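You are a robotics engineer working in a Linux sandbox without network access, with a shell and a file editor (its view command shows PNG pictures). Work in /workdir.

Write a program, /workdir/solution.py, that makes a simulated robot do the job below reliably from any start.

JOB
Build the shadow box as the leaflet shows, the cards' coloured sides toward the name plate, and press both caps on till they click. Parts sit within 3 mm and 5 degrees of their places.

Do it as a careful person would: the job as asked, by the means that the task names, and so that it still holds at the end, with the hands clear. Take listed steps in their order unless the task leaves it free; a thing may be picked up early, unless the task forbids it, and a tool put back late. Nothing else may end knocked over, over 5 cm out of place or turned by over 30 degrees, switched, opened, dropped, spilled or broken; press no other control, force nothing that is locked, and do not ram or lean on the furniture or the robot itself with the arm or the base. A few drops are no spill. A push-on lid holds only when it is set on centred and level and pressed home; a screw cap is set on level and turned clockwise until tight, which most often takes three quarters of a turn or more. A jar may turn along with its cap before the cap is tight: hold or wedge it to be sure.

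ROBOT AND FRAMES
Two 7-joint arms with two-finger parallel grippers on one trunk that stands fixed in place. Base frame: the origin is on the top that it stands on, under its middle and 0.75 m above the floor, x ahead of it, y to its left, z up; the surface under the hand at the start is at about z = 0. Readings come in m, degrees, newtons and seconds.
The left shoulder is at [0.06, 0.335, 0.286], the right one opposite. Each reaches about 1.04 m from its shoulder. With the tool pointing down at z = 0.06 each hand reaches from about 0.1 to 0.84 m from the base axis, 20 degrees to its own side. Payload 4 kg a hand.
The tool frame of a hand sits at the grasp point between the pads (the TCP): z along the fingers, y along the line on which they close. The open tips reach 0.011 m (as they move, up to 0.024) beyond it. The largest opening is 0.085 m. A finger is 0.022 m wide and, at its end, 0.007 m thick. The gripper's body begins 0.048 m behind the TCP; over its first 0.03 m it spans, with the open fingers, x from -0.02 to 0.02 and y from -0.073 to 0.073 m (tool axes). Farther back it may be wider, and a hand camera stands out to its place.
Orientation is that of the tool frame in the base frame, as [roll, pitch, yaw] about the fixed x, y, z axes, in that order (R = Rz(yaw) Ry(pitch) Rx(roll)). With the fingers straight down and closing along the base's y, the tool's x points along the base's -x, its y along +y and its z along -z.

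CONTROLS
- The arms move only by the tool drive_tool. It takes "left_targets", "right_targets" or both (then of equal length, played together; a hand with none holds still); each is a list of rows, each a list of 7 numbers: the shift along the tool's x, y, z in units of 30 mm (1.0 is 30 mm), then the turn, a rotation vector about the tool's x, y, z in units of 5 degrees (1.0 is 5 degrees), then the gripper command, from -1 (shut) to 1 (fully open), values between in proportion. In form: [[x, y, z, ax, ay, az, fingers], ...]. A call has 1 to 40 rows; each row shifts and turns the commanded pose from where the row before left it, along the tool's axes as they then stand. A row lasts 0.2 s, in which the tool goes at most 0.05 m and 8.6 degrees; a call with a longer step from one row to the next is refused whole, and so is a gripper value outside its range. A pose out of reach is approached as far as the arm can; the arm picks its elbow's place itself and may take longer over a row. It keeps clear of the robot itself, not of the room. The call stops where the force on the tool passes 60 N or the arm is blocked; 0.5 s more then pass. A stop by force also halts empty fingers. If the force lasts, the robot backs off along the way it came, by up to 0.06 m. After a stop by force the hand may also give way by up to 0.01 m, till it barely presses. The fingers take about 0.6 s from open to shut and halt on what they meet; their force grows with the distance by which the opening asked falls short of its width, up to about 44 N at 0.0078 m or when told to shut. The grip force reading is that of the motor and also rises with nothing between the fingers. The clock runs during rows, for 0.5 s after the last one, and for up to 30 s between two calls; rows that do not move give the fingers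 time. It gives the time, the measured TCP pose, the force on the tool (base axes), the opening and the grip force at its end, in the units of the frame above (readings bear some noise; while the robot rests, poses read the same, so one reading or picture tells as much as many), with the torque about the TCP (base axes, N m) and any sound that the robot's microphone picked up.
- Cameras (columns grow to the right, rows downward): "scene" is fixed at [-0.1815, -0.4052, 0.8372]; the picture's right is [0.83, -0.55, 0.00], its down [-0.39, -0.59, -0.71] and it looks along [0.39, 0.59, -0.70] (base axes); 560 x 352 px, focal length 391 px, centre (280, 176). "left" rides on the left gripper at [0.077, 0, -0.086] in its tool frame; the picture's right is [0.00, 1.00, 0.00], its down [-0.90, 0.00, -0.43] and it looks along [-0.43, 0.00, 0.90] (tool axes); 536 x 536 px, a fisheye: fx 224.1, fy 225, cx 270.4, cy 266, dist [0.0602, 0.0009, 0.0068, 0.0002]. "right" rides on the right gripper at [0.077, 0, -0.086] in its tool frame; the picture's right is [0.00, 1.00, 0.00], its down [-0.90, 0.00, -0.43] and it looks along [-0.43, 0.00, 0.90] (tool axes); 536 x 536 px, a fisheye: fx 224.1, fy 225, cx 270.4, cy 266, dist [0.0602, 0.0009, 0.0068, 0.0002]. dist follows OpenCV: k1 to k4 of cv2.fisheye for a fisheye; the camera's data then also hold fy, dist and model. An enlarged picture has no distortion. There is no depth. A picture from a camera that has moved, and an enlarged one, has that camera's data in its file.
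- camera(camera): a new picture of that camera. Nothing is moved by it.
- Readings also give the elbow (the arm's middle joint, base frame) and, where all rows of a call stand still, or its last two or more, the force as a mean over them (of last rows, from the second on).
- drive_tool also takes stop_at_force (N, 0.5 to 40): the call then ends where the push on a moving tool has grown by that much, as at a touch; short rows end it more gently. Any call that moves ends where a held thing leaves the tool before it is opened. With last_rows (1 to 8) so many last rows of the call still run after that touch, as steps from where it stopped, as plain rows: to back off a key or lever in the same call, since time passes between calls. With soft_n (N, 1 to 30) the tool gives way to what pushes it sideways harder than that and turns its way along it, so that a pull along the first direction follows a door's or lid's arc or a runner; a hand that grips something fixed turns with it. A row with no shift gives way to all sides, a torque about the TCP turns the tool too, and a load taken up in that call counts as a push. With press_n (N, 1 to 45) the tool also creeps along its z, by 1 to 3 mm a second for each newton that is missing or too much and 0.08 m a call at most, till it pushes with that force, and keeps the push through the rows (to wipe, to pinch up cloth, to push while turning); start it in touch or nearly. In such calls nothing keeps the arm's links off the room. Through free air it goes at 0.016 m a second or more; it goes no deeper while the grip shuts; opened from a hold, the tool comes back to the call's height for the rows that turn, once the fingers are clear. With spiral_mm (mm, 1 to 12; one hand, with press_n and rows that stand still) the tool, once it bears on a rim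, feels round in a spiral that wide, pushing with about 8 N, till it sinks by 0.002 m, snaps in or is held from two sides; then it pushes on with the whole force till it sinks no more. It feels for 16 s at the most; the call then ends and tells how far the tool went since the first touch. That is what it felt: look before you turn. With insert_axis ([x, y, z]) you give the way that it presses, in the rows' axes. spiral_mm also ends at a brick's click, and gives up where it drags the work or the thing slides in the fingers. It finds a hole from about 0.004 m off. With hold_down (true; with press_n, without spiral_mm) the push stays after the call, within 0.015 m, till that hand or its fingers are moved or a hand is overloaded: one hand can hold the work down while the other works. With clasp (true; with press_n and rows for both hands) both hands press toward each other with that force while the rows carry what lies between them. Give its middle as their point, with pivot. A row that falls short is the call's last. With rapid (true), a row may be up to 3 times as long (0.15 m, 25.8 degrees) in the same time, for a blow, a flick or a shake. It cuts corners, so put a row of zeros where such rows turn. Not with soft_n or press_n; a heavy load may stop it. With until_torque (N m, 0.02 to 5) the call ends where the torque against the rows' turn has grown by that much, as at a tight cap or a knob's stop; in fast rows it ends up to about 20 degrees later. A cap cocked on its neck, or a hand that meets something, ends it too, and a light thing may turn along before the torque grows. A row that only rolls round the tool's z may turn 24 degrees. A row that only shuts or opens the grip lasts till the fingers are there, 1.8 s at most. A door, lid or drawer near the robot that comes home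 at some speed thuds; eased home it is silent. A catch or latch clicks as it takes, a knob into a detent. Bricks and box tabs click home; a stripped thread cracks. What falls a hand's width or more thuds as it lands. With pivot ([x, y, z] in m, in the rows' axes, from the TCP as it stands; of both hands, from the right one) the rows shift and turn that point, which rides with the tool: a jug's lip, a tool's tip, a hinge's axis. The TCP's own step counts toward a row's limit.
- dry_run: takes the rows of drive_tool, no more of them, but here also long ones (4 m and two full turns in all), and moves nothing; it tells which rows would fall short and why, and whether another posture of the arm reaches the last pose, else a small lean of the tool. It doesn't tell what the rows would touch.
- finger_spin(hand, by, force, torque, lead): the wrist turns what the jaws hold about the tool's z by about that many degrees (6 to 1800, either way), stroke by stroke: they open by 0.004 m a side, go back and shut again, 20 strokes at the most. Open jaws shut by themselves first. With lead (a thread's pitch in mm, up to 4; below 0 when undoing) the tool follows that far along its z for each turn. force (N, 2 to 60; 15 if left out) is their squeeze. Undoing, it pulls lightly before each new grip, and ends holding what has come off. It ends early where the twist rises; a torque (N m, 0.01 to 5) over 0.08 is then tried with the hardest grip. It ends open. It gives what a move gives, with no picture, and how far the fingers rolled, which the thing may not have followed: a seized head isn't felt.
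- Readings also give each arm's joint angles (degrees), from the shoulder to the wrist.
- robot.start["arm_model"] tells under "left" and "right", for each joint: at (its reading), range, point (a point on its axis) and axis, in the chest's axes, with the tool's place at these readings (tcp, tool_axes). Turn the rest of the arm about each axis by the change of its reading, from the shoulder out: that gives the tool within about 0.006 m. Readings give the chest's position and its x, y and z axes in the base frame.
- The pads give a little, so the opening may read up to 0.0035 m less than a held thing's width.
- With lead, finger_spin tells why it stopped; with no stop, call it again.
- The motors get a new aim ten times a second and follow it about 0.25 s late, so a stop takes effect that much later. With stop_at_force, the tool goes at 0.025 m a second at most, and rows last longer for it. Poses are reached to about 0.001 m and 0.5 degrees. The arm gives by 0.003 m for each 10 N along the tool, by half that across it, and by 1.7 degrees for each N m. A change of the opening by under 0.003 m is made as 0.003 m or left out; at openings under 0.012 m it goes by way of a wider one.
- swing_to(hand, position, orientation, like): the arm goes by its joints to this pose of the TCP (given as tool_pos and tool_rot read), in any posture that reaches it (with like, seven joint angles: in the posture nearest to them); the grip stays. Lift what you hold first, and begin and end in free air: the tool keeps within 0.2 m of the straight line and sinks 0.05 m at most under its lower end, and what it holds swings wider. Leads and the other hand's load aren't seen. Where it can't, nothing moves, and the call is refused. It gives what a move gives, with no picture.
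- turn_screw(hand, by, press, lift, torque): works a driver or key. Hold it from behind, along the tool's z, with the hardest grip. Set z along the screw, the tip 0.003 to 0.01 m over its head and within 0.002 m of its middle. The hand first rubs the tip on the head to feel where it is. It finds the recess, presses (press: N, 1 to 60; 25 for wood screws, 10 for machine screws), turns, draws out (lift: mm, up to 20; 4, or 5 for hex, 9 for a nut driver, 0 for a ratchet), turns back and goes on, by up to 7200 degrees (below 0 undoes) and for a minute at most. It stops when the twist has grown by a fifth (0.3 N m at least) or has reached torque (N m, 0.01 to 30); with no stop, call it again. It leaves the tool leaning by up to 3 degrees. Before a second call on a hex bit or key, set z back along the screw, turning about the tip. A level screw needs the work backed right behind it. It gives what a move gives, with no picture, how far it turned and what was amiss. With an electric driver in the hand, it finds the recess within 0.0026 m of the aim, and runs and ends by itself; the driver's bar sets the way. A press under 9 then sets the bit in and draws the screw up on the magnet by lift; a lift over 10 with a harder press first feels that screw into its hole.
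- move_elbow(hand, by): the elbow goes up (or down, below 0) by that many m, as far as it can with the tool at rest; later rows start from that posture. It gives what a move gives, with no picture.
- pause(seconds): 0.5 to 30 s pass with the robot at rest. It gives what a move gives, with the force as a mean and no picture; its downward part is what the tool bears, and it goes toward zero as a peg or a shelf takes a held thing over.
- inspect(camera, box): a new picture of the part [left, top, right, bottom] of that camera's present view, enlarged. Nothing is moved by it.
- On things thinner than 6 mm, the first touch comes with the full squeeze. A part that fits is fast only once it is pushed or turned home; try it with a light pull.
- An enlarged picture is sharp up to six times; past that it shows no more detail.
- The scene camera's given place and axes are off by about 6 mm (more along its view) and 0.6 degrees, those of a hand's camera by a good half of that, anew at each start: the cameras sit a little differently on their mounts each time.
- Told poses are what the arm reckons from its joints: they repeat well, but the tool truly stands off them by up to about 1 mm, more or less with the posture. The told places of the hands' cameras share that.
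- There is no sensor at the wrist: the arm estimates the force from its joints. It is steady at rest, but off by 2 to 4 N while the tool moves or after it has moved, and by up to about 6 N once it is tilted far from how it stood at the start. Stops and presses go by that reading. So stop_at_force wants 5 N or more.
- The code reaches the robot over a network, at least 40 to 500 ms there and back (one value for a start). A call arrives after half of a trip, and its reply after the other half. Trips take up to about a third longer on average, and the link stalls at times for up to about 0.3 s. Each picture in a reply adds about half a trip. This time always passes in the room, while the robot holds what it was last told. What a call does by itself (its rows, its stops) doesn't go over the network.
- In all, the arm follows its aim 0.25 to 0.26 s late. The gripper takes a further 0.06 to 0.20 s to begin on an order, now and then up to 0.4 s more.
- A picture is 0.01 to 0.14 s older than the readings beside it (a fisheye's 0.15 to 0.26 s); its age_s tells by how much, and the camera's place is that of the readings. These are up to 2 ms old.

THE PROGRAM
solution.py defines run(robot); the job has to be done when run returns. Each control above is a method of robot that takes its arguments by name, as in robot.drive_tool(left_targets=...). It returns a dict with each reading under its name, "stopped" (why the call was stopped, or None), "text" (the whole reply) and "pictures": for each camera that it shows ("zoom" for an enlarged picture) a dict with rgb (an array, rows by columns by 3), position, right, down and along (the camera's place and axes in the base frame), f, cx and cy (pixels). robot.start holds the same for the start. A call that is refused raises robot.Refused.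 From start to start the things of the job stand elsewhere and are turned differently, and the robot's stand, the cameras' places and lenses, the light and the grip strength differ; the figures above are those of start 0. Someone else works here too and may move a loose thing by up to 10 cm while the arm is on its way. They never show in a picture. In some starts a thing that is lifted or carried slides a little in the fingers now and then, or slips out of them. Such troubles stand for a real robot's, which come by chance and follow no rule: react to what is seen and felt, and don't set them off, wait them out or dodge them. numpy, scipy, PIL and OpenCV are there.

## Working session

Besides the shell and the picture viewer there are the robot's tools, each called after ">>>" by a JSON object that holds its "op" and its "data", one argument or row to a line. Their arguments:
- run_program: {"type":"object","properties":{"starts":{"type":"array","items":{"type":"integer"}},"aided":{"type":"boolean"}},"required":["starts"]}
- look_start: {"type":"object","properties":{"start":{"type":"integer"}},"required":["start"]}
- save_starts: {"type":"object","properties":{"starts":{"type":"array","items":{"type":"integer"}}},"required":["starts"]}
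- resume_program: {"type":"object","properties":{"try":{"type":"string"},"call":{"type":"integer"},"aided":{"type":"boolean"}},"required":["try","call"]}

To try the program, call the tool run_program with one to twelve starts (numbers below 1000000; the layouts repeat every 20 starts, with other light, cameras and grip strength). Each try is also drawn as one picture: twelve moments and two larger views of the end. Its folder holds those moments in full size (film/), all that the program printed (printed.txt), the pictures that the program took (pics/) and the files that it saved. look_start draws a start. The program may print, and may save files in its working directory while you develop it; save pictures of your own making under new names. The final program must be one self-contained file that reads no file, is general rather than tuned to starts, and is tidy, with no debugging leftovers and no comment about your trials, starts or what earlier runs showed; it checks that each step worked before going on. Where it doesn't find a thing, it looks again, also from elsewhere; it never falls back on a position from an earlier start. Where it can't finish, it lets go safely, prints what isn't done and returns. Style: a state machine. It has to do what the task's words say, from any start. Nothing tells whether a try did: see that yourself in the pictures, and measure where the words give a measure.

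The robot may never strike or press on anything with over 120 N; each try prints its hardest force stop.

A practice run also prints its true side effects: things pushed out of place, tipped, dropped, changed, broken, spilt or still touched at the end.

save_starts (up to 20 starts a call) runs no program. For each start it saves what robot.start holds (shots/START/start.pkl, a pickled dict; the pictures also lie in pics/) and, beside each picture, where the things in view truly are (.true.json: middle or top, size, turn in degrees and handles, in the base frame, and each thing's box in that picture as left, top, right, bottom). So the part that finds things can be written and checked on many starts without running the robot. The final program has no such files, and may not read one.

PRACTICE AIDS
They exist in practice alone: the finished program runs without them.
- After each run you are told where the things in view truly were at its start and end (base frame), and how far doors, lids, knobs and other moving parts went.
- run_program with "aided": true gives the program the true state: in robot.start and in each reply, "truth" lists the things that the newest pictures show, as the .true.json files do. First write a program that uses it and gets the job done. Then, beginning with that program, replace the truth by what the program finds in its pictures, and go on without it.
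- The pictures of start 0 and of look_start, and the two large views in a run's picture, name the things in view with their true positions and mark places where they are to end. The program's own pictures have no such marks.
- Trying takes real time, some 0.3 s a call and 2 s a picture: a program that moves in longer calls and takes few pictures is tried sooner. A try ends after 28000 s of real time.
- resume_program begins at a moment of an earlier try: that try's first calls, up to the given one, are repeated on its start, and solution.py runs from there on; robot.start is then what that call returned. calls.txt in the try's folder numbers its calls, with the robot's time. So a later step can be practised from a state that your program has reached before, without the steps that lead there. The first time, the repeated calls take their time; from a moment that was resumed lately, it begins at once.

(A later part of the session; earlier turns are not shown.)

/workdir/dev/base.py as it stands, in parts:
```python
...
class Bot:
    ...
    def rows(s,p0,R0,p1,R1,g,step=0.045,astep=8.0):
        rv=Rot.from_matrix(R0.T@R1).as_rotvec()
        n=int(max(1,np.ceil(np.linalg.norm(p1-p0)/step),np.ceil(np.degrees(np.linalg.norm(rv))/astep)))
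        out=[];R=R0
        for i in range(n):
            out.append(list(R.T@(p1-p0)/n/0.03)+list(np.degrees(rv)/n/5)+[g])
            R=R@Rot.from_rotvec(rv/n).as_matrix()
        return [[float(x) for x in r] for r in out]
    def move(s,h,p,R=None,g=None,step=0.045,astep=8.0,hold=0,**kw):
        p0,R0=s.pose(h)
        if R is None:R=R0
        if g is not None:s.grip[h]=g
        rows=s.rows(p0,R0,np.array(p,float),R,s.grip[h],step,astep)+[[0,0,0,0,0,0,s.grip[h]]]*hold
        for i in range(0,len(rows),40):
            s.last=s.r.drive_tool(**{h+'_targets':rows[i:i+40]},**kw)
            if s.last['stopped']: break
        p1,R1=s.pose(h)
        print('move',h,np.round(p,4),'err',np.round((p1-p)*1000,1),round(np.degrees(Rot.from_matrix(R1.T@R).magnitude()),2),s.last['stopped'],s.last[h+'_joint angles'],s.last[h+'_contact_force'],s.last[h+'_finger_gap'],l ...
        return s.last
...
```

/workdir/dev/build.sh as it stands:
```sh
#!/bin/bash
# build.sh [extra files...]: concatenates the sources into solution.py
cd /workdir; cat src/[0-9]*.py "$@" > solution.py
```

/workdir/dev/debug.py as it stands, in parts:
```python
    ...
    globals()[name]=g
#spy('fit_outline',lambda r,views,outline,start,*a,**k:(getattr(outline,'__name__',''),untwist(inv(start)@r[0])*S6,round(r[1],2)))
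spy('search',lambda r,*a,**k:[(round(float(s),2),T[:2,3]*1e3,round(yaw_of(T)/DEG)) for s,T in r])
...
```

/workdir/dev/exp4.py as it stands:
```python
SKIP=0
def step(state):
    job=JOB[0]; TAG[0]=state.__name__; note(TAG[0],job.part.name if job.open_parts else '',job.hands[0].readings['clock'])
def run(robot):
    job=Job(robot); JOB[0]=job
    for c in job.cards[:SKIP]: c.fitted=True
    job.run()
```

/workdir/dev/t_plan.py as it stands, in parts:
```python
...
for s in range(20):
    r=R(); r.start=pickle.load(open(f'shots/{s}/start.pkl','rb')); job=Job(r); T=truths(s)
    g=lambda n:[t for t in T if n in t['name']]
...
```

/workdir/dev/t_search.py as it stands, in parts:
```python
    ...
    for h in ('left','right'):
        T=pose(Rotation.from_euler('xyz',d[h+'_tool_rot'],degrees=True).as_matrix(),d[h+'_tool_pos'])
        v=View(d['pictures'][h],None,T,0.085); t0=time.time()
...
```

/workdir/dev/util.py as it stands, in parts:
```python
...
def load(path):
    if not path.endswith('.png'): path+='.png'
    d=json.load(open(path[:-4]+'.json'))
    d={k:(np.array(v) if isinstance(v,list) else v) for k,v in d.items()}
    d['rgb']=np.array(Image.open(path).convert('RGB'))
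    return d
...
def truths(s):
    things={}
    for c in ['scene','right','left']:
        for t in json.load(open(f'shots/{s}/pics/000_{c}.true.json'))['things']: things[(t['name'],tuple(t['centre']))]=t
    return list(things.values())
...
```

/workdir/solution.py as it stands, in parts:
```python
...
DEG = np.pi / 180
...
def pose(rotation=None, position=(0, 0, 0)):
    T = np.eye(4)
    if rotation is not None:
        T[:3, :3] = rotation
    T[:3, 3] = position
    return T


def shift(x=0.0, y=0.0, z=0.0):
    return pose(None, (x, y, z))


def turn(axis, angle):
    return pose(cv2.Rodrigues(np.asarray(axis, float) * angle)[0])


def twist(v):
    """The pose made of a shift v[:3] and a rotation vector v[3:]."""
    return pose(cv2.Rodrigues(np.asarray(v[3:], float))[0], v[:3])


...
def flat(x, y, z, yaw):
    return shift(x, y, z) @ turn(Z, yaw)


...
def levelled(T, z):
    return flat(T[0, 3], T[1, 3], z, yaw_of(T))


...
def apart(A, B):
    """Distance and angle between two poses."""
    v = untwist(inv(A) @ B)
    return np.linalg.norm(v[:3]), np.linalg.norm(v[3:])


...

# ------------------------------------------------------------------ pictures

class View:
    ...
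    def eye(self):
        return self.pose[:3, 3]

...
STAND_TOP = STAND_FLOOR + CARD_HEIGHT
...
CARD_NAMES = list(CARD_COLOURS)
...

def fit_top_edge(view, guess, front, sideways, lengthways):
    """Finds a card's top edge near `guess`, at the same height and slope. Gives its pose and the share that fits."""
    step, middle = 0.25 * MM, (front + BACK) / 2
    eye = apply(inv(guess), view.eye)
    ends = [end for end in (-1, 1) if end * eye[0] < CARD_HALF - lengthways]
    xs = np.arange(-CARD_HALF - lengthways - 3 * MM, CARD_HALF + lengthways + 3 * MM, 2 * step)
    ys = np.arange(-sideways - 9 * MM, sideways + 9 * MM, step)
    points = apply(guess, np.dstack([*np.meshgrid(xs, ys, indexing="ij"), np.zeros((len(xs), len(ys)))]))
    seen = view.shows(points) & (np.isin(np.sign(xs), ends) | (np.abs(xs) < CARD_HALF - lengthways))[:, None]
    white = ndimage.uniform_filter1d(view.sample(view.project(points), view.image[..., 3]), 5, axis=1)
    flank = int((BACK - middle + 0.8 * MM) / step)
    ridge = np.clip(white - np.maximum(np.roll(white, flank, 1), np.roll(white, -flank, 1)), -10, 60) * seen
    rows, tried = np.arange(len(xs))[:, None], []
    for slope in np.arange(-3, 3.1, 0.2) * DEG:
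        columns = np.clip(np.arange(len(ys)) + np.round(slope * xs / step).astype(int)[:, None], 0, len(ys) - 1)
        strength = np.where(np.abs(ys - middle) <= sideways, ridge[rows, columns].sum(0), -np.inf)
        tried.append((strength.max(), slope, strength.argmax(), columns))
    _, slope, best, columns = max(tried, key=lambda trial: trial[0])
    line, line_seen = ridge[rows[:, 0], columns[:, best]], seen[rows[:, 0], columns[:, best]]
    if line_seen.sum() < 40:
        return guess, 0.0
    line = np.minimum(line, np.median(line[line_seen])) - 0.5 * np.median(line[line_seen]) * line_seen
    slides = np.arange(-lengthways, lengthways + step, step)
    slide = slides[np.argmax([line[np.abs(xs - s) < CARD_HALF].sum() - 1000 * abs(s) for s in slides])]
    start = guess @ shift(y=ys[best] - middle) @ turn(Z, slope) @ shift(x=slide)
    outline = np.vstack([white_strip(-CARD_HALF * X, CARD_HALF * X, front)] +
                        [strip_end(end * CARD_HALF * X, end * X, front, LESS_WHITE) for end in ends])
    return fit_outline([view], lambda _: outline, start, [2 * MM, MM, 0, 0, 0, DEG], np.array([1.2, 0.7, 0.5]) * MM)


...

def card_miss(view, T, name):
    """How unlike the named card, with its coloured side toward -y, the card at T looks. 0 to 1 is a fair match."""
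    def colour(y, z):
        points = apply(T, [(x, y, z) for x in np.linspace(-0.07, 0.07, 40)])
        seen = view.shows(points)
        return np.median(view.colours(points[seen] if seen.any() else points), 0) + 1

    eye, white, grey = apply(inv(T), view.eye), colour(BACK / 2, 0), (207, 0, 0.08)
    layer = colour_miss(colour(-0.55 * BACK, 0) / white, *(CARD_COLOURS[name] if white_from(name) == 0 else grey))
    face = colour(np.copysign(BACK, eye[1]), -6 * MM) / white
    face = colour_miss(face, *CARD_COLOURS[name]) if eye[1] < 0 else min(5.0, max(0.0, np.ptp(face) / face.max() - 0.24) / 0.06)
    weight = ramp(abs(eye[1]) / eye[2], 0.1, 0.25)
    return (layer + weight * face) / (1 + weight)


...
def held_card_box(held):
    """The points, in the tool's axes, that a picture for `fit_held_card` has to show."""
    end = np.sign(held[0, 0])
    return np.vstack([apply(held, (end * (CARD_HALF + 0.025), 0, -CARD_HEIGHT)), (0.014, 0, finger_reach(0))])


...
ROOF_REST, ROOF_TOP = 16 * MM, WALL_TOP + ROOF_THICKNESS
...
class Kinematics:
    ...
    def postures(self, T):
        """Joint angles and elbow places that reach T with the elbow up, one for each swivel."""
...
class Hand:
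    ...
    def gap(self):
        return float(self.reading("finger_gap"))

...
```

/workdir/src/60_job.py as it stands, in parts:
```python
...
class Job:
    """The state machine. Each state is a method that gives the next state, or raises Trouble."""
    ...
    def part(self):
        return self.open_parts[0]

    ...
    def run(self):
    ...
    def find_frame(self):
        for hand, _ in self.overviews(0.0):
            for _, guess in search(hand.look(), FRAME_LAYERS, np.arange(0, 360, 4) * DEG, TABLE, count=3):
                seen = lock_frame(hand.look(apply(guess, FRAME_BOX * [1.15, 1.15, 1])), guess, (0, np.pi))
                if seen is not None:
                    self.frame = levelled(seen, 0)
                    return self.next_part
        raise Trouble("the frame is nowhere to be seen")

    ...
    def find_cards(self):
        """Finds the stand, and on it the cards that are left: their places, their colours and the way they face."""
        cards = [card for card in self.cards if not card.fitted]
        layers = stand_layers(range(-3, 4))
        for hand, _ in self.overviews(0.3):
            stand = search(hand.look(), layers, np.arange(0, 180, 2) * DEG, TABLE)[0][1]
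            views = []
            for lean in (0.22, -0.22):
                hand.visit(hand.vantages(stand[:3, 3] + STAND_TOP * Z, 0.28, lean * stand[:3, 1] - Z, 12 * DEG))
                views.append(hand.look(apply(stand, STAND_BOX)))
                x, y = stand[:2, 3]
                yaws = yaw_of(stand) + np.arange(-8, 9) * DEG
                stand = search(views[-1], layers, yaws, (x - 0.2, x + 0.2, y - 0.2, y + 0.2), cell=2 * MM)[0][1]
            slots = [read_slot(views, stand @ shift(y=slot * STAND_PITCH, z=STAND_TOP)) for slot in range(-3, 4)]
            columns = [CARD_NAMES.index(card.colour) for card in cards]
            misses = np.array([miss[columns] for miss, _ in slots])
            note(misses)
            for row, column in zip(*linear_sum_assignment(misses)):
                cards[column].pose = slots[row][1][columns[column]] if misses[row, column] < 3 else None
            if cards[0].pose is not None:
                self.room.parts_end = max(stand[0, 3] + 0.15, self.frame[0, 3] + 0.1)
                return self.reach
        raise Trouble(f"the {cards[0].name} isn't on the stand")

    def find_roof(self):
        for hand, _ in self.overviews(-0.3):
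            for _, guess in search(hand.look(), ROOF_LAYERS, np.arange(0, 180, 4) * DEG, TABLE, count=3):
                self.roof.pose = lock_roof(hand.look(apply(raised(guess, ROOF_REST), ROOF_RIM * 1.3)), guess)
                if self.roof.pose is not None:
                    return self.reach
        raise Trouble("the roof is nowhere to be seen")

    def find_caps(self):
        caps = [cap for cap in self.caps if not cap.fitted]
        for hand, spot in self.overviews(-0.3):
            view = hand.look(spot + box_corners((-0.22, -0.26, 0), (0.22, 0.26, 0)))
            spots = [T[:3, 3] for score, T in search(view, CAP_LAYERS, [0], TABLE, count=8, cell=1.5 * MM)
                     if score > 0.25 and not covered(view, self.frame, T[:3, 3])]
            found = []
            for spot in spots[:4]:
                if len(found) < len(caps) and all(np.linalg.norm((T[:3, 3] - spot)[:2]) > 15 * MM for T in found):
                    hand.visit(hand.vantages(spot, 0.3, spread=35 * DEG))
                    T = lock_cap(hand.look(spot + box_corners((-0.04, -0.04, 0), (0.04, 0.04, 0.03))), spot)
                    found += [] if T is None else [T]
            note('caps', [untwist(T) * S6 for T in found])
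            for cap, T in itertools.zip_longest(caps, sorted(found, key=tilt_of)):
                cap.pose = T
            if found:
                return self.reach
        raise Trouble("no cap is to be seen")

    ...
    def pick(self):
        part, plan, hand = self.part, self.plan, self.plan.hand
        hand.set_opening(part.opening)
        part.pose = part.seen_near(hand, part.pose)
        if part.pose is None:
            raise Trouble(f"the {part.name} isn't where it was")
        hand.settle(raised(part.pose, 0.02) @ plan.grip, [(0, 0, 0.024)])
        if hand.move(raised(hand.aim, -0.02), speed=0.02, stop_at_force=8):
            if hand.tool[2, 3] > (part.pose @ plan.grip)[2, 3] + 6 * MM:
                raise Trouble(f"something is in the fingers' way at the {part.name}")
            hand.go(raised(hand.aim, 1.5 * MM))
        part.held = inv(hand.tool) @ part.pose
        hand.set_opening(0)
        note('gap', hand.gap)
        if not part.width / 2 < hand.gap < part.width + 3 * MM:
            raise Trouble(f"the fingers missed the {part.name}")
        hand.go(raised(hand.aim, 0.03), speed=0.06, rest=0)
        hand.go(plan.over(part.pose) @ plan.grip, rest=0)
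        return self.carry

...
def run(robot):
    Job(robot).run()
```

>>> {"op": "run_program", "data": {
  "starts": [0,1,2,5,8,12,14,19]
}}

```text
start 0: the program crashed; ended at 0 s after 0 calls; force stops 0; side effects: none; picture: runs/014_start0/film.png
truly, at the start (base frame, m): shadow box frame middle [0.217, 0.128, 0.071], turned 79.0 degrees; blue sky card middle [0.383, 0.44, 0.063], turned -84.0 degrees; pink ridge card middle [0.239, 0.424, 0.063], turned -84.0 degrees; orange ridge card middle [0.311, 0.432, 0.063], turned -84.0 degrees; red ridge card middle [0.168, 0.416, 0.063], turned -84.0 degrees; purple ridge card middle [0.347, 0.436, 0.063], turned -84.0 degrees; teal ridge card middle [0.204, 0.42, 0.063], turned -84.0 degrees; gold window card middle [0.275, 0.428, 0.063], turned -84.0 degrees; frosted roof middle [0.329, -0.141, 0.028], turned -85.0 degrees; gold pin cap middle [0.235, -0.22, 0.018], turned -64.0 degrees; gold pin cap middle [0.22, -0.181, 0.018], turned -85.0 degrees; shadow box leaflet middle [0.542, 0.144, 0.133], turned -89.0 degrees; roof board middle [0.304, -0.144, 0.008], turned -85.0 degrees; teal t-shirt middle [0.275, 0.681, 0.032], its own corners (two of the hem, then the upper outer ends) [[0.354, 0.685, 0.001], [0.282, 0.677, 0.001], [0.225, 0.779, 0.001], [0.329, 0.604, 0.001]], the middle of its top edge [0.191, 0.704, 0.005], 20% lying open; card stand middle [0.275, 0.428, 0.015], turned -84.0 degrees
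truly, at the end (base frame, m): shadow box frame middle [0.217, 0.128, 0.071], turned 79.0 degrees; blue sky card middle [0.383, 0.44, 0.063], turned -84.0 degrees; pink ridge card middle [0.239, 0.424, 0.063], turned -84.0 degrees; orange ridge card middle [0.311, 0.432, 0.063], turned -84.0 degrees; red ridge card middle [0.168, 0.416, 0.063], turned -84.0 degrees; purple ridge card middle [0.347, 0.436, 0.063], turned -84.0 degrees; teal ridge card middle [0.204, 0.42, 0.063], turned -84.0 degrees; gold window card middle [0.275, 0.428, 0.063], turned -84.0 degrees; frosted roof middle [0.329, -0.141, 0.028], turned -85.0 degrees; gold pin cap middle [0.235, -0.22, 0.018], turned -64.0 degrees; gold pin cap middle [0.22, -0.181, 0.018], turned -85.0 degrees; shadow box leaflet middle [0.542, 0.144, 0.133], turned -89.0 degrees; roof board middle [0.304, -0.144, 0.008], turned -85.0 degrees; teal t-shirt middle [0.275, 0.681, 0.032], its own corners (two of the hem, then the upper outer ends) [[0.354, 0.685, 0.001], [0.282, 0.677, 0.001], [0.225, 0.779, 0.001], [0.329, 0.604, 0.001]], the middle of its top edge [0.191, 0.704, 0.005], 20% lying open; card stand middle [0.275, 0.428, 0.015], turned -84.0 degrees
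Traceback (most recent call last):
  File "solution.py", line 1590, in run
    job.run()
    ~~~~~~~^^
  File "solution.py", line 1259, in run
    step(state)
    ~~~~^^^^^^^
  File "solution.py", line 1586, in step
    job=JOB[0]; TAG[0]=state.__name__; note(TAG[0],job.part.name if job.open_parts else '',job.hands[0].readings['clock'])
                                                                    ^^^^^^^^^^^^^^
  File "solution.py", line 1241, in open_parts
    return [part for part in self.cards + [self.roof] + self.caps if not part.fitted]
                             ~~~~~~~~~~~~~~~~~~~~~~~~~^~~~~~~~~~~
TypeError: can only concatenate list (not "tuple") to list

start 1: the program crashed; ended at 0 s after 0 calls; force stops 0; side effects: none; picture: runs/014_start1/film.png
truly, at the start (base frame, m): shadow box frame middle [0.216, -0.051, 0.071], turned -68.0 degrees; blue sky card middle [0.438, 0.208, 0.063], turned -86.0 degrees; pink ridge card middle [0.295, 0.198, 0.063], turned -86.0 degrees; orange ridge card middle [0.367, 0.203, 0.063], turned -86.0 degrees; red ridge card middle [0.223, 0.193, 0.063], turned -86.0 degrees; purple ridge card middle [0.402, 0.206, 0.063], turned -86.0 degrees; teal ridge card middle [0.259, 0.196, 0.063], turned -86.0 degrees; gold window card middle [0.331, 0.201, 0.063], turned -86.0 degrees; frosted roof middle [0.364, -0.404, 0.025], turned 91.0 degrees; gold pin cap middle [0.36, -0.219, 0.018], turned 12.0 degrees; gold pin cap middle [0.408, -0.236, 0.018], turned 146.0 degrees; shadow box leaflet middle [0.583, -0.115, 0.133], turned -91.0 degrees; roof board middle [0.323, -0.322, 0.008], turned -86.0 degrees; card stand middle [0.331, 0.201, 0.015], turned -86.0 degrees
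truly, at the end (base frame, m): shadow box frame middle [0.216, -0.051, 0.071], turned -68.0 degrees; blue sky card middle [0.438, 0.208, 0.063], turned -86.0 degrees; pink ridge card middle [0.295, 0.198, 0.063], turned -86.0 degrees; orange ridge card middle [0.367, 0.203, 0.063], turned -86.0 degrees; red ridge card middle [0.223, 0.193, 0.063], turned -86.0 degrees; purple ridge card middle [0.402, 0.206, 0.063], turned -86.0 degrees; teal ridge card middle [0.259, 0.196, 0.063], turned -86.0 degrees; gold window card middle [0.331, 0.201, 0.063], turned -86.0 degrees; frosted roof middle [0.364, -0.404, 0.025], turned 91.0 degrees; gold pin cap middle [0.36, -0.219, 0.018], turned 12.0 degrees; gold pin cap middle [0.408, -0.236, 0.018], turned 146.0 degrees; shadow box leaflet middle [0.583, -0.115, 0.133], turned -91.0 degrees; roof board middle [0.323, -0.322, 0.008], turned -86.0 degrees; card stand middle [0.331, 0.201, 0.015], turned -86.0 degrees
Traceback (most recent call last):
  File "solution.py", line 1590, in run
    job.run()
    ~~~~~~~^^
  File "solution.py", line 1259, in run
    step(state)
    ~~~~^^^^^^^
  File "solution.py", line 1586, in step
    job=JOB[0]; TAG[0]=state.__name__; note(TAG[0],job.part.name if job.open_parts else '',job.hands[0].readings['clock'])
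                                                                    ^^^^^^^^^^^^^^
  File "solution.py", line 1241, in open_parts
    return [part for part in self.cards + [self.roof] + self.caps if not part.fitted]
                             ~~~~~~~~~~~~~~~~~~~~~~~~~^~~~~~~~~~~
TypeError: can only concatenate list (not "tuple") to list

start 2: the program crashed; ended at 0 s after 0 calls; force stops 0; side effects: none; picture: runs/014_start2/film.png
truly, at the start (base frame, m): shadow box frame middle [0.217, 0.053, 0.071], turned -104.0 degrees; blue sky card middle [0.381, 0.331, 0.063], turned -80.0 degrees; pink ridge card middle [0.239, 0.306, 0.063], turned -80.0 degrees; orange ridge card middle [0.31, 0.318, 0.063], turned -80.0 degrees; red ridge card middle [0.168, 0.294, 0.063], turned -80.0 degrees; purple ridge card middle [0.346, 0.324, 0.063], turned -80.0 degrees; teal ridge card middle [0.204, 0.3, 0.063], turned -80.0 degrees; gold window card middle [0.275, 0.312, 0.063], turned -80.0 degrees; frosted roof middle [0.311, -0.267, 0.028], turned 69.0 degrees; gold pin cap middle [0.221, -0.117, 0.018], turned -156.0 degrees; gold pin cap middle [0.201, -0.159, 0.018], turned -165.0 degrees; shadow box leaflet middle [0.548, 0.082, 0.133], turned -90.0 degrees; teal t-shirt middle [0.275, 0.581, 0.032], its own corners (two of the hem, then the upper outer ends) [[0.354, 0.585, 0.001], [0.282, 0.577, 0.001], [0.226, 0.679, 0.001], [0.33, 0.504, 0.001]], the middle of its top edge [0.191, 0.604, 0.005], 20% lying open; card stand middle [0.275, 0.312, 0.015], turned -80.0 degrees
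truly, at the end (base frame, m): shadow box frame middle [0.217, 0.053, 0.071], turned -104.0 degrees; blue sky card middle [0.381, 0.331, 0.063], turned -80.0 degrees; pink ridge card middle [0.239, 0.306, 0.063], turned -80.0 degrees; orange ridge card middle [0.31, 0.318, 0.063], turned -80.0 degrees; red ridge card middle [0.168, 0.294, 0.063], turned -80.0 degrees; purple ridge card middle [0.346, 0.324, 0.063], turned -80.0 degrees; teal ridge card middle [0.204, 0.3, 0.063], turned -80.0 degrees; gold window card middle [0.275, 0.312, 0.063], turned -80.0 degrees; frosted roof middle [0.311, -0.267, 0.028], turned 69.0 degrees; gold pin cap middle [0.221, -0.117, 0.018], turned -156.0 degrees; gold pin cap middle [0.201, -0.159, 0.018], turned -165.0 degrees; shadow box leaflet middle [0.548, 0.082, 0.133], turned -90.0 degrees; teal t-shirt middle [0.275, 0.581, 0.032], its own corners (two of the hem, then the upper outer ends) [[0.354, 0.585, 0.001], [0.282, 0.577, 0.001], [0.226, 0.679, 0.001], [0.33, 0.504, 0.001]], the middle of its top edge [0.191, 0.604, 0.005], 20% lying open; card stand middle [0.275, 0.312, 0.015], turned -80.0 degrees
Traceback (most recent call last):
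  File "solution.py", line 1590, in run
    job.run()
    ~~~~~~~^^
  File "solution.py", line 1259, in run
    step(state)
    ~~~~^^^^^^^
  File "solution.py", line 1586, in step
    job=JOB[0]; TAG[0]=state.__name__; note(TAG[0],job.part.name if job.open_parts else '',job.hands[0].readings['clock'])
                                                                    ^^^^^^^^^^^^^^
  File "solution.py", line 1241, in open_parts
    return [part for part in self.cards + [self.roof] + self.caps if not part.fitted]
                             ~~~~~~~~~~~~~~~~~~~~~~~~~^~~~~~~~~~~
TypeError: can only concatenate list (not "tuple") to list

start 5: the program crashed; ended at 0 s after 0 calls; force stops 0; side effects: none; picture: runs/014_start5/film.png
truly, at the start (base frame, m): shadow box frame middle [0.199, -0.059, 0.071], turned 170.0 degrees; blue sky card middle [0.382, 0.196, 0.063], turned -94.0 degrees; pink ridge card middle [0.238, 0.206, 0.063], turned -94.0 degrees; orange ridge card middle [0.31, 0.201, 0.063], turned -94.0 degrees; red ridge card middle [0.167, 0.211, 0.063], turned -94.0 degrees; purple ridge card middle [0.346, 0.198, 0.063], turned -94.0 degrees; teal ridge card middle [0.202, 0.208, 0.063], turned -94.0 degrees; gold window card middle [0.274, 0.203, 0.063], turned -94.0 degrees; frosted roof middle [0.318, -0.321, 0.028], turned -102.0 degrees; gold pin cap middle [0.217, -0.238, 0.018], turned 178.0 degrees; gold pin cap middle [0.214, -0.332, 0.018], turned -117.0 degrees; shadow box leaflet middle [0.542, -0.045, 0.133], turned -92.0 degrees; roof board middle [0.294, -0.316, 0.008], turned -102.0 degrees; card stand middle [0.274, 0.203, 0.015], turned -94.0 degrees
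truly, at the end (base frame, m): shadow box frame middle [0.199, -0.059, 0.071], turned 170.0 degrees; blue sky card middle [0.382, 0.196, 0.063], turned -94.0 degrees; pink ridge card middle [0.238, 0.206, 0.063], turned -94.0 degrees; orange ridge card middle [0.31, 0.201, 0.063], turned -94.0 degrees; red ridge card middle [0.167, 0.211, 0.063], turned -94.0 degrees; purple ridge card middle [0.346, 0.198, 0.063], turned -94.0 degrees; teal ridge card middle [0.202, 0.208, 0.063], turned -94.0 degrees; gold window card middle [0.274, 0.203, 0.063], turned -94.0 degrees; frosted roof middle [0.318, -0.321, 0.028], turned -102.0 degrees; gold pin cap middle [0.217, -0.238, 0.018], turned 178.0 degrees; gold pin cap middle [0.214, -0.332, 0.018], turned -117.0 degrees; shadow box leaflet middle [0.542, -0.045, 0.133], turned -92.0 degrees; roof board middle [0.294, -0.316, 0.008], turned -102.0 degrees; card stand middle [0.274, 0.203, 0.015], turned -94.0 degrees
Traceback (most recent call last):
  File "solution.py", line 1590, in run
    job.run()
    ~~~~~~~^^
  File "solution.py", line 1259, in run
    step(state)
    ~~~~^^^^^^^
  File "solution.py", line 1586, in step
    job=JOB[0]; TAG[0]=state.__name__; note(TAG[0],job.part.name if job.open_parts else '',job.hands[0].readings['clock'])
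                                                                    ^^^^^^^^^^^^^^
  File "solution.py", line 1241, in open_parts
    return [part for part in self.cards + [self.roof] + self.caps if not part.fitted]
                             ~~~~~~~~~~~~~~~~~~~~~~~~~^~~~~~~~~~~
TypeError: can only concatenate list (not "tuple") to list

start 8: the program crashed; ended at 0 s after 0 calls; force stops 0; side effects: none; picture: runs/014_start8/film.png
truly, at the start (base frame, m): shadow box frame middle [0.203, -0.003, 0.071], turned 146.0 degrees; blue sky card middle [0.384, 0.257, 0.063], turned -89.0 degrees; pink ridge card middle [0.24, 0.254, 0.063], turned -89.0 degrees; orange ridge card middle [0.312, 0.256, 0.063], turned -89.0 degrees; red ridge card middle [0.168, 0.252, 0.063], turned -89.0 degrees; purple ridge card middle [0.348, 0.256, 0.063], turned -89.0 degrees; teal ridge card middle [0.204, 0.253, 0.063], turned -89.0 degrees; gold window card middle [0.276, 0.255, 0.063], turned -89.0 degrees; frosted roof middle [0.293, -0.265, 0.028], turned -90.0 degrees; gold pin cap middle [0.194, -0.209, 0.018], turned 16.0 degrees; gold pin cap middle [0.171, -0.384, 0.009], turned 0.0 degrees; shadow box leaflet middle [0.533, 0.049, 0.133], turned -88.0 degrees; card stand middle [0.276, 0.255, 0.015], turned -89.0 degrees; roof board middle [0.268, -0.265, 0.008], turned -90.0 degrees
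truly, at the end (base frame, m): shadow box frame middle [0.203, -0.003, 0.071], turned 146.0 degrees; blue sky card middle [0.384, 0.257, 0.063], turned -89.0 degrees; pink ridge card middle [0.24, 0.254, 0.063], turned -89.0 degrees; orange ridge card middle [0.312, 0.256, 0.063], turned -89.0 degrees; red ridge card middle [0.168, 0.252, 0.063], turned -89.0 degrees; purple ridge card middle [0.348, 0.256, 0.063], turned -89.0 degrees; teal ridge card middle [0.204, 0.253, 0.063], turned -89.0 degrees; gold window card middle [0.276, 0.255, 0.063], turned -89.0 degrees; frosted roof middle [0.293, -0.265, 0.028], turned -90.0 degrees; gold pin cap middle [0.194, -0.209, 0.018], turned 16.0 degrees; gold pin cap middle [0.171, -0.384, 0.009], turned 0.0 degrees; shadow box leaflet middle [0.533, 0.049, 0.133], turned -88.0 degrees; card stand middle [0.276, 0.255, 0.015], turned -89.0 degrees; roof board middle [0.268, -0.265, 0.008], turned -90.0 degrees
Traceback (most recent call last):
  File "solution.py", line 1590, in run
    job.run()
    ~~~~~~~^^
  File "solution.py", line 1259, in run
    step(state)
    ~~~~^^^^^^^
  File "solution.py", line 1586, in step
    job=JOB[0]; TAG[0]=state.__name__; note(TAG[0],job.part.name if job.open_parts else '',job.hands[0].readings['clock'])
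                                                                    ^^^^^^^^^^^^^^
  File "solution.py", line 1241, in open_parts
    return [part for part in self.cards + [self.roof] + self.caps if not part.fitted]
                             ~~~~~~~~~~~~~~~~~~~~~~~~~^~~~~~~~~~~
TypeError: can only concatenate list (not "tuple") to list

start 12: the program crashed; ended at 0 s after 0 calls; force stops 0; side effects: none; picture: runs/014_start12/film.png
truly, at the start (base frame, m): shadow box frame middle [0.199, 0.053, 0.071], turned -90.0 degrees; blue sky card middle [0.385, 0.311, 0.063], turned -91.0 degrees; pink ridge card middle [0.241, 0.315, 0.063], turned -91.0 degrees; orange ridge card middle [0.313, 0.313, 0.063], turned -91.0 degrees; red ridge card middle [0.169, 0.317, 0.063], turned -91.0 degrees; purple ridge card middle [0.349, 0.312, 0.063], turned -91.0 degrees; teal ridge card middle [0.205, 0.316, 0.063], turned -91.0 degrees; gold window card middle [0.277, 0.314, 0.063], turned -91.0 degrees; frosted roof middle [0.302, -0.163, 0.028], turned 93.0 degrees; gold pin cap middle [0.246, -0.309, 0.018], turned -76.0 degrees; gold pin cap middle [0.175, -0.332, 0.01], turned -17.0 degrees; shadow box leaflet middle [0.536, 0.019, 0.133], turned -92.0 degrees; card stand middle [0.277, 0.314, 0.015], turned -91.0 degrees; roof board middle [0.253, -0.204, 0.008], turned -86.0 degrees
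truly, at the end (base frame, m): shadow box frame middle [0.199, 0.053, 0.071], turned -90.0 degrees; blue sky card middle [0.385, 0.311, 0.063], turned -91.0 degrees; pink ridge card middle [0.241, 0.315, 0.063], turned -91.0 degrees; orange ridge card middle [0.313, 0.313, 0.063], turned -91.0 degrees; red ridge card middle [0.169, 0.317, 0.063], turned -91.0 degrees; purple ridge card middle [0.349, 0.312, 0.063], turned -91.0 degrees; teal ridge card middle [0.205, 0.316, 0.063], turned -91.0 degrees; gold window card middle [0.277, 0.314, 0.063], turned -91.0 degrees; frosted roof middle [0.302, -0.163, 0.028], turned 93.0 degrees; gold pin cap middle [0.246, -0.309, 0.018], turned -76.0 degrees; gold pin cap middle [0.175, -0.332, 0.01], turned -17.0 degrees; shadow box leaflet middle [0.536, 0.019, 0.133], turned -92.0 degrees; card stand middle [0.277, 0.314, 0.015], turned -91.0 degrees; roof board middle [0.253, -0.204, 0.008], turned -86.0 degrees
Traceback (most recent call last):
  File "solution.py", line 1590, in run
    job.run()
    ~~~~~~~^^
  File "solution.py", line 1259, in run
    step(state)
    ~~~~^^^^^^^
  File "solution.py", line 1586, in step
    job=JOB[0]; TAG[0]=state.__name__; note(TAG[0],job.part.name if job.open_parts else '',job.hands[0].readings['clock'])
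                                                                    ^^^^^^^^^^^^^^
  File "solution.py", line 1241, in open_parts
    return [part for part in self.cards + [self.roof] + self.caps if not part.fitted]
                             ~~~~~~~~~~~~~~~~~~~~~~~~~^~~~~~~~~~~
TypeError: can only concatenate list (not "tuple") to list

start 14: the program crashed; ended at 0 s after 0 calls; force stops 0; side effects: none; picture: runs/014_start14/film.png
truly, at the start (base frame, m): shadow box frame middle [0.276, 0.068, 0.071], turned 77.0 degrees; blue sky card middle [0.486, 0.285, 0.063], turned -90.0 degrees; pink ridge card middle [0.342, 0.285, 0.063], turned -90.0 degrees; orange ridge card middle [0.414, 0.285, 0.063], turned -90.0 degrees; red ridge card middle [0.27, 0.285, 0.063], turned -90.0 degrees; purple ridge card middle [0.45, 0.285, 0.063], turned -90.0 degrees; teal ridge card middle [0.306, 0.285, 0.063], turned -90.0 degrees; gold window card middle [0.378, 0.285, 0.063], turned -90.0 degrees; frosted roof middle [0.418, -0.174, 0.028], turned 74.0 degrees; gold pin cap middle [0.293, -0.161, 0.018], turned -175.0 degrees; gold pin cap middle [0.316, -0.332, 0.01], turned -166.0 degrees; teal t-shirt middle [0.375, 0.581, 0.032], its own corners (two of the hem, then the upper outer ends) [[0.454, 0.585, 0.001], [0.382, 0.577, 0.001], [0.326, 0.679, 0.001], [0.43, 0.504, 0.001]], the middle of its top edge [0.291, 0.604, 0.005], 20% lying open; card stand middle [0.378, 0.285, 0.015], turned -90.0 degrees; roof board middle [0.368, -0.215, 0.008], turned -90.0 degrees; shadow box leaflet middle [0.651, 0.114, 0.133], turned -90.0 degrees
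truly, at the end (base frame, m): shadow box frame middle [0.276, 0.068, 0.071], turned 77.0 degrees; blue sky card middle [0.486, 0.285, 0.063], turned -90.0 degrees; pink ridge card middle [0.342, 0.285, 0.063], turned -90.0 degrees; orange ridge card middle [0.414, 0.285, 0.063], turned -90.0 degrees; red ridge card middle [0.27, 0.285, 0.063], turned -90.0 degrees; purple ridge card middle [0.45, 0.285, 0.063], turned -90.0 degrees; teal ridge card middle [0.306, 0.285, 0.063], turned -90.0 degrees; gold window card middle [0.378, 0.285, 0.063], turned -90.0 degrees; frosted roof middle [0.418, -0.174, 0.028], turned 74.0 degrees; gold pin cap middle [0.293, -0.161, 0.018], turned -175.0 degrees; gold pin cap middle [0.316, -0.332, 0.01], turned -166.0 degrees; teal t-shirt middle [0.375, 0.581, 0.032], its own corners (two of the hem, then the upper outer ends) [[0.454, 0.585, 0.001], [0.382, 0.577, 0.001], [0.326, 0.679, 0.001], [0.43, 0.504, 0.001]], the middle of its top edge [0.291, 0.604, 0.005], 20% lying open; card stand middle [0.378, 0.285, 0.015], turned -90.0 degrees; roof board middle [0.368, -0.215, 0.008], turned -90.0 degrees; shadow box leaflet middle [0.651, 0.114, 0.133], turned -90.0 degrees
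Traceback (most recent call last):
  File "solution.py", line 1590, in run
    job.run()
    ~~~~~~~^^
  File "solution.py", line 1259, in run
    step(state)
    ~~~~^^^^^^^
  File "solution.py", line 1586, in step
    job=JOB[0]; TAG[0]=state.__name__; note(TAG[0],job.part.name if job.open_parts else '',job.hands[0].readings['clock'])
                                                                    ^^^^^^^^^^^^^^
  File "solution.py", line 1241, in open_parts
    return [part for part in self.cards + [self.roof] + self.caps if not part.fitted]
                             ~~~~~~~~~~~~~~~~~~~~~~~~~^~~~~~~~~~~
TypeError: can only concatenate list (not "tuple") to list

start 19: the program crashed; ended at 0 s after 0 calls; force stops 0; side effects: none; picture: runs/014_start19/film.png
truly, at the start (base frame, m): shadow box frame middle [0.208, 0.141, 0.071], turned 158.0 degrees; blue sky card middle [0.377, 0.452, 0.063], turned -75.0 degrees; pink ridge card middle [0.238, 0.415, 0.063], turned -75.0 degrees; orange ridge card middle [0.308, 0.434, 0.063], turned -75.0 degrees; red ridge card middle [0.169, 0.396, 0.063], turned -75.0 degrees; purple ridge card middle [0.342, 0.443, 0.063], turned -75.0 degrees; teal ridge card middle [0.203, 0.406, 0.063], turned -75.0 degrees; gold window card middle [0.273, 0.424, 0.063], turned -75.0 degrees; frosted roof middle [0.298, -0.225, 0.025], turned 70.0 degrees; gold pin cap middle [0.325, -0.052, 0.018], turned -43.0 degrees; gold pin cap middle [0.262, -0.082, 0.018], turned -24.0 degrees; shadow box leaflet middle [0.544, 0.184, 0.133], turned -90.0 degrees; teal t-shirt middle [0.275, 0.681, 0.032], its own corners (two of the hem, then the upper outer ends) [[0.354, 0.685, 0.001], [0.282, 0.677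, 0.001], [0.225, 0.779, 0.001], [0.329, 0.604, 0.001]], the middle of its top edge [0.191, 0.704, 0.005], 20% lying open; card stand middle [0.273, 0.424, 0.015], turned -75.0 degrees; roof board middle [0.274, -0.129, 0.008], turned -99.0 degrees
truly, at the end (base frame, m): shadow box frame middle [0.208, 0.141, 0.071], turned 158.0 degrees; blue sky card middle [0.377, 0.452, 0.063], turned -75.0 degrees; pink ridge card middle [0.238, 0.415, 0.063], turned -75.0 degrees; orange ridge card middle [0.308, 0.434, 0.063], turned -75.0 degrees; red ridge card middle [0.169, 0.396, 0.063], turned -75.0 degrees; purple ridge card middle [0.342, 0.443, 0.063], turned -75.0 degrees; teal ridge card middle [0.203, 0.406, 0.063], turned -75.0 degrees; gold window card middle [0.273, 0.424, 0.063], turned -75.0 degrees; frosted roof middle [0.298, -0.225, 0.025], turned 70.0 degrees; gold pin cap middle [0.325, -0.052, 0.018], turned -43.0 degrees; gold pin cap middle [0.262, -0.082, 0.018], turned -24.0 degrees; shadow box leaflet middle [0.544, 0.184, 0.133], turned -90.0 degrees; teal t-shirt middle [0.275, 0.681, 0.032], its own corners (two of the hem, then the upper outer ends) [[0.354, 0.685, 0.001], [0.282, 0.677, 0.001], [0.225, 0.779, 0.001], [0.329, 0.604, 0.001]], the middle of its top edge [0.191, 0.704, 0.005], 20% lying open; card stand middle [0.273, 0.424, 0.015], turned -75.0 degrees; roof board middle [0.274, -0.129, 0.008], turned -99.0 degrees
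Traceback (most recent call last):
  File "solution.py", line 1590, in run
    job.run()
    ~~~~~~~^^
  File "solution.py", line 1259, in run
    step(state)
    ~~~~^^^^^^^
  File "solution.py", line 1586, in step
    job=JOB[0]; TAG[0]=state.__name__; note(TAG[0],job.part.name if job.open_parts else '',job.hands[0].readings['clock'])
                                                                    ^^^^^^^^^^^^^^
  File "solution.py", line 1241, in open_parts
    return [part for part in self.cards + [self.roof] + self.caps if not part.fitted]
                             ~~~~~~~~~~~~~~~~~~~~~~~~~^~~~~~~~~~~
TypeError: can only concatenate list (not "tuple") to list
```

```bash
cd /workdir && sed -i 's/for part in self.cards + \[self.roof\] + self.caps if/for part in (*self.cards, self.roof, *self.caps) if/' src/60_job.py && cat > dev/smoke.py <<'EOF'
"""Runs solution.py's state machine on a fake robot; perception runs on junk pictures and its results are overridden."""
import sys,pickle,os,random,time; sys.path.insert(0,'/workdir/dev'); sys.path.insert(0,'/workdir')
os.chdir('/workdir'); from util import truths
s=int(sys.argv[1]) if len(sys.argv)>1 else 8; P=float(sys.argv[2]) if len(sys.argv)>2 else 0
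random.seed(int(sys.argv[3]) if len(sys.argv)>3 else 0)
start=pickle.load(open(f'shots/{s}/start.pkl','rb')); TR=truths(s); os.makedirs('/tmp/smoke',exist_ok=True); os.chdir('/tmp/smoke')
import solution as L; from solution import *
g=lambda n:[t for t in TR if n in t['name']]
f=g('frame')[0]; FRAME=flat(*f['centre'][:2],0,f['yaw']*DEG)@shift(y=0.011)
CARDS={n:flat(*g(n+' ')[0]['centre'][:2],STAND_TOP,g(n+' ')[0]['yaw']*DEG) for n in CARD_NAMES if n not in('gold','teal')}
for n,k in(('gold','gold window'),('teal','teal ridge')): CARDS[n]=flat(*g(k)[0]['centre'][:2],STAND_TOP,g(k)[0]['yaw']*DEG)
ROOF=flat(*g('frosted')[0]['centre'][:2],ROOF_REST,g('frosted')[0]['yaw']*DEG)
CAPS=[shift(*t['centre'])@(turn(Z,0.05)@turn(X,np.pi/2) if t['centre'][2]<0.0095 else np.eye(4))@shift(z=-0.01) for t in g('pin cap')]
JOBS=[]; init=Job.__init__
def ini(self,r): init(self,r); JOBS.append(self)
Job.__init__=ini
bad=lambda:random.random()<P
class R:
    class Refused(Exception): pass
    def __init__(self):
        self.start=start; self.T={h:pose(Rotation.from_euler('xyz',start[h+'_tool_rot'],degrees=True).as_matrix(),start[h+'_tool_pos']) for h in('left','right')}; self.gap={'left':.085,'right':.085}
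    def reply(self,**k):
        r=dict(stopped=None,text='',clock=0,pictures={}); r.update(k)
        for h,T in self.T.items(): r.update({h+'_tool_pos':T[:3,3].tolist(),h+'_tool_rot':Rotation.from_matrix(T[:3,:3]).as_euler('xyz',degrees=True).tolist(),h+'_finger_gap':self.gap[h]})
        for h in JOBS[0].hands:
            e=h.kinematics.postures(self.T[h.side])[1]
            if len(e): r[h.side+'_elbow']=e[len(e)//2].tolist()
        return r
    def drive_tool(self,left_targets=None,right_targets=None,**o):
        h='left' if left_targets else 'right'; rows=left_targets or right_targets; assert 1<=len(rows)<=40
        stop='stopped by force' if 'stop_at_force' in o and bad() else None
        for r in rows[:1] if stop else rows:
            r=np.array(r); assert np.linalg.norm(r[:3])*.03<=.05 and np.linalg.norm(r[3:6])*5<=8.6 and abs(r[6])<=1,r
            self.T[h]=self.T[h]@twist(np.r_[r[:3]*.03,r[3:6]*5*DEG]); j=JOBS[0]
            self.gap[h]=max((r[6]+1)/2*.085,j.part.width if j.open_parts and j.part.held is not None and not (r[6]==-1 and self.gap[h]==0) else 0)
        if rows[-1][6]==-1 and random.random()<P/6: self.gap[h]=0; stop='the held thing left'
        return self.reply(stopped=stop,**({'heard':'snap'} if 'press_n' in o and not bad() else {}))
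    def dry_run(self,**k): return dict(text='fine')
    def pause(self,**k): return self.reply()
    def swing_to(self,hand,position,orientation,like): self.T[hand]=pose(Rotation.from_euler('xyz',orientation,degrees=True).as_matrix(),position); return self.reply()
    def camera(self,camera): return self.reply(pictures={camera:start['pictures'][camera]})
    def inspect(self,camera,box): assert box[2]>box[0] and box[3]>box[1],box; return self.reply(pictures={'zoom':start['pictures'][camera]})
seen=set()
def over(name,fn):
    orig=getattr(L,name)
    def w(*a,**k):
        key=(name,sys._getframe(1).f_code.co_name)
        if key not in seen: seen.add(key); orig(*a,**k)
        return fn(*a,**k)
    setattr(L,name,w)
def srch(view,layers,yaws,area,count=1,cell=0):
    if layers is L.FRAME_LAYERS: return [(1,FRAME)]
    if layers is L.CAP_LAYERS: return [(1,levelled(c,0)) for c in CAPS]
    if layers[0][1]=='line': return [(1,levelled(CARDS['gold'],0))]
    return [(1,levelled(ROOF,0))]
def rs(views,place):
    n=min(CARDS,key=lambda n:apart(CARDS[n],place)[0]); return np.array([0 if m==n else 5. for m in CARD_NAMES]),[CARDS[n]]*7
over('search',srch); over('read_slot',rs)
over('fit_outline',lambda v,o,st,*a,**k:(st,0.0 if bad() else 1.0))
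over('fit_top_edge',lambda v,gs,*a:(gs,0.0 if bad() else 1.0)); over('card_miss',lambda *a:0.0)
over('fit_held_card',lambda v,gs,*a:(gs,0.0 if bad() else 1.0))
over('lock_frame',lambda *a,**k:None if bad() else FRAME); over('lock_roof',lambda *a,**k:None if bad() else ROOF)
over('lock_cap',lambda v,sp,*a,**k:None if bad() else min(CAPS,key=lambda c:np.linalg.norm(c[:2,3]-sp[:2])))
t=time.time(); L.run(R()); print('smoke ok',round(time.time()-t))
EOF
dev/build.sh dev/debug.py dev/exp4.py; python dev/smoke.py 8; python dev/smoke.py 12 0.1 | tail -12;  python -m pyflakes solution.py | head
```

```text
The shadow box is built, and both caps have clicked.
smoke ok 8
blue card: the blue card doesn't show in the fingers
orange card: the frame isn't where it was
purple card: the purple card catches on its way into the slot
purple card: the purple card catches on its way into the slot
teal card: the teal card catches on its way into the slot
gold card: the left hand was stopped: the held thing left
first cap: the left hand was stopped: the held thing left
first cap: the first cap isn't on its pin
first cap: the frame isn't where it was
The shadow box is built, and both caps have clicked.
smoke ok 11
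python3.13: No module named pyflakes
```

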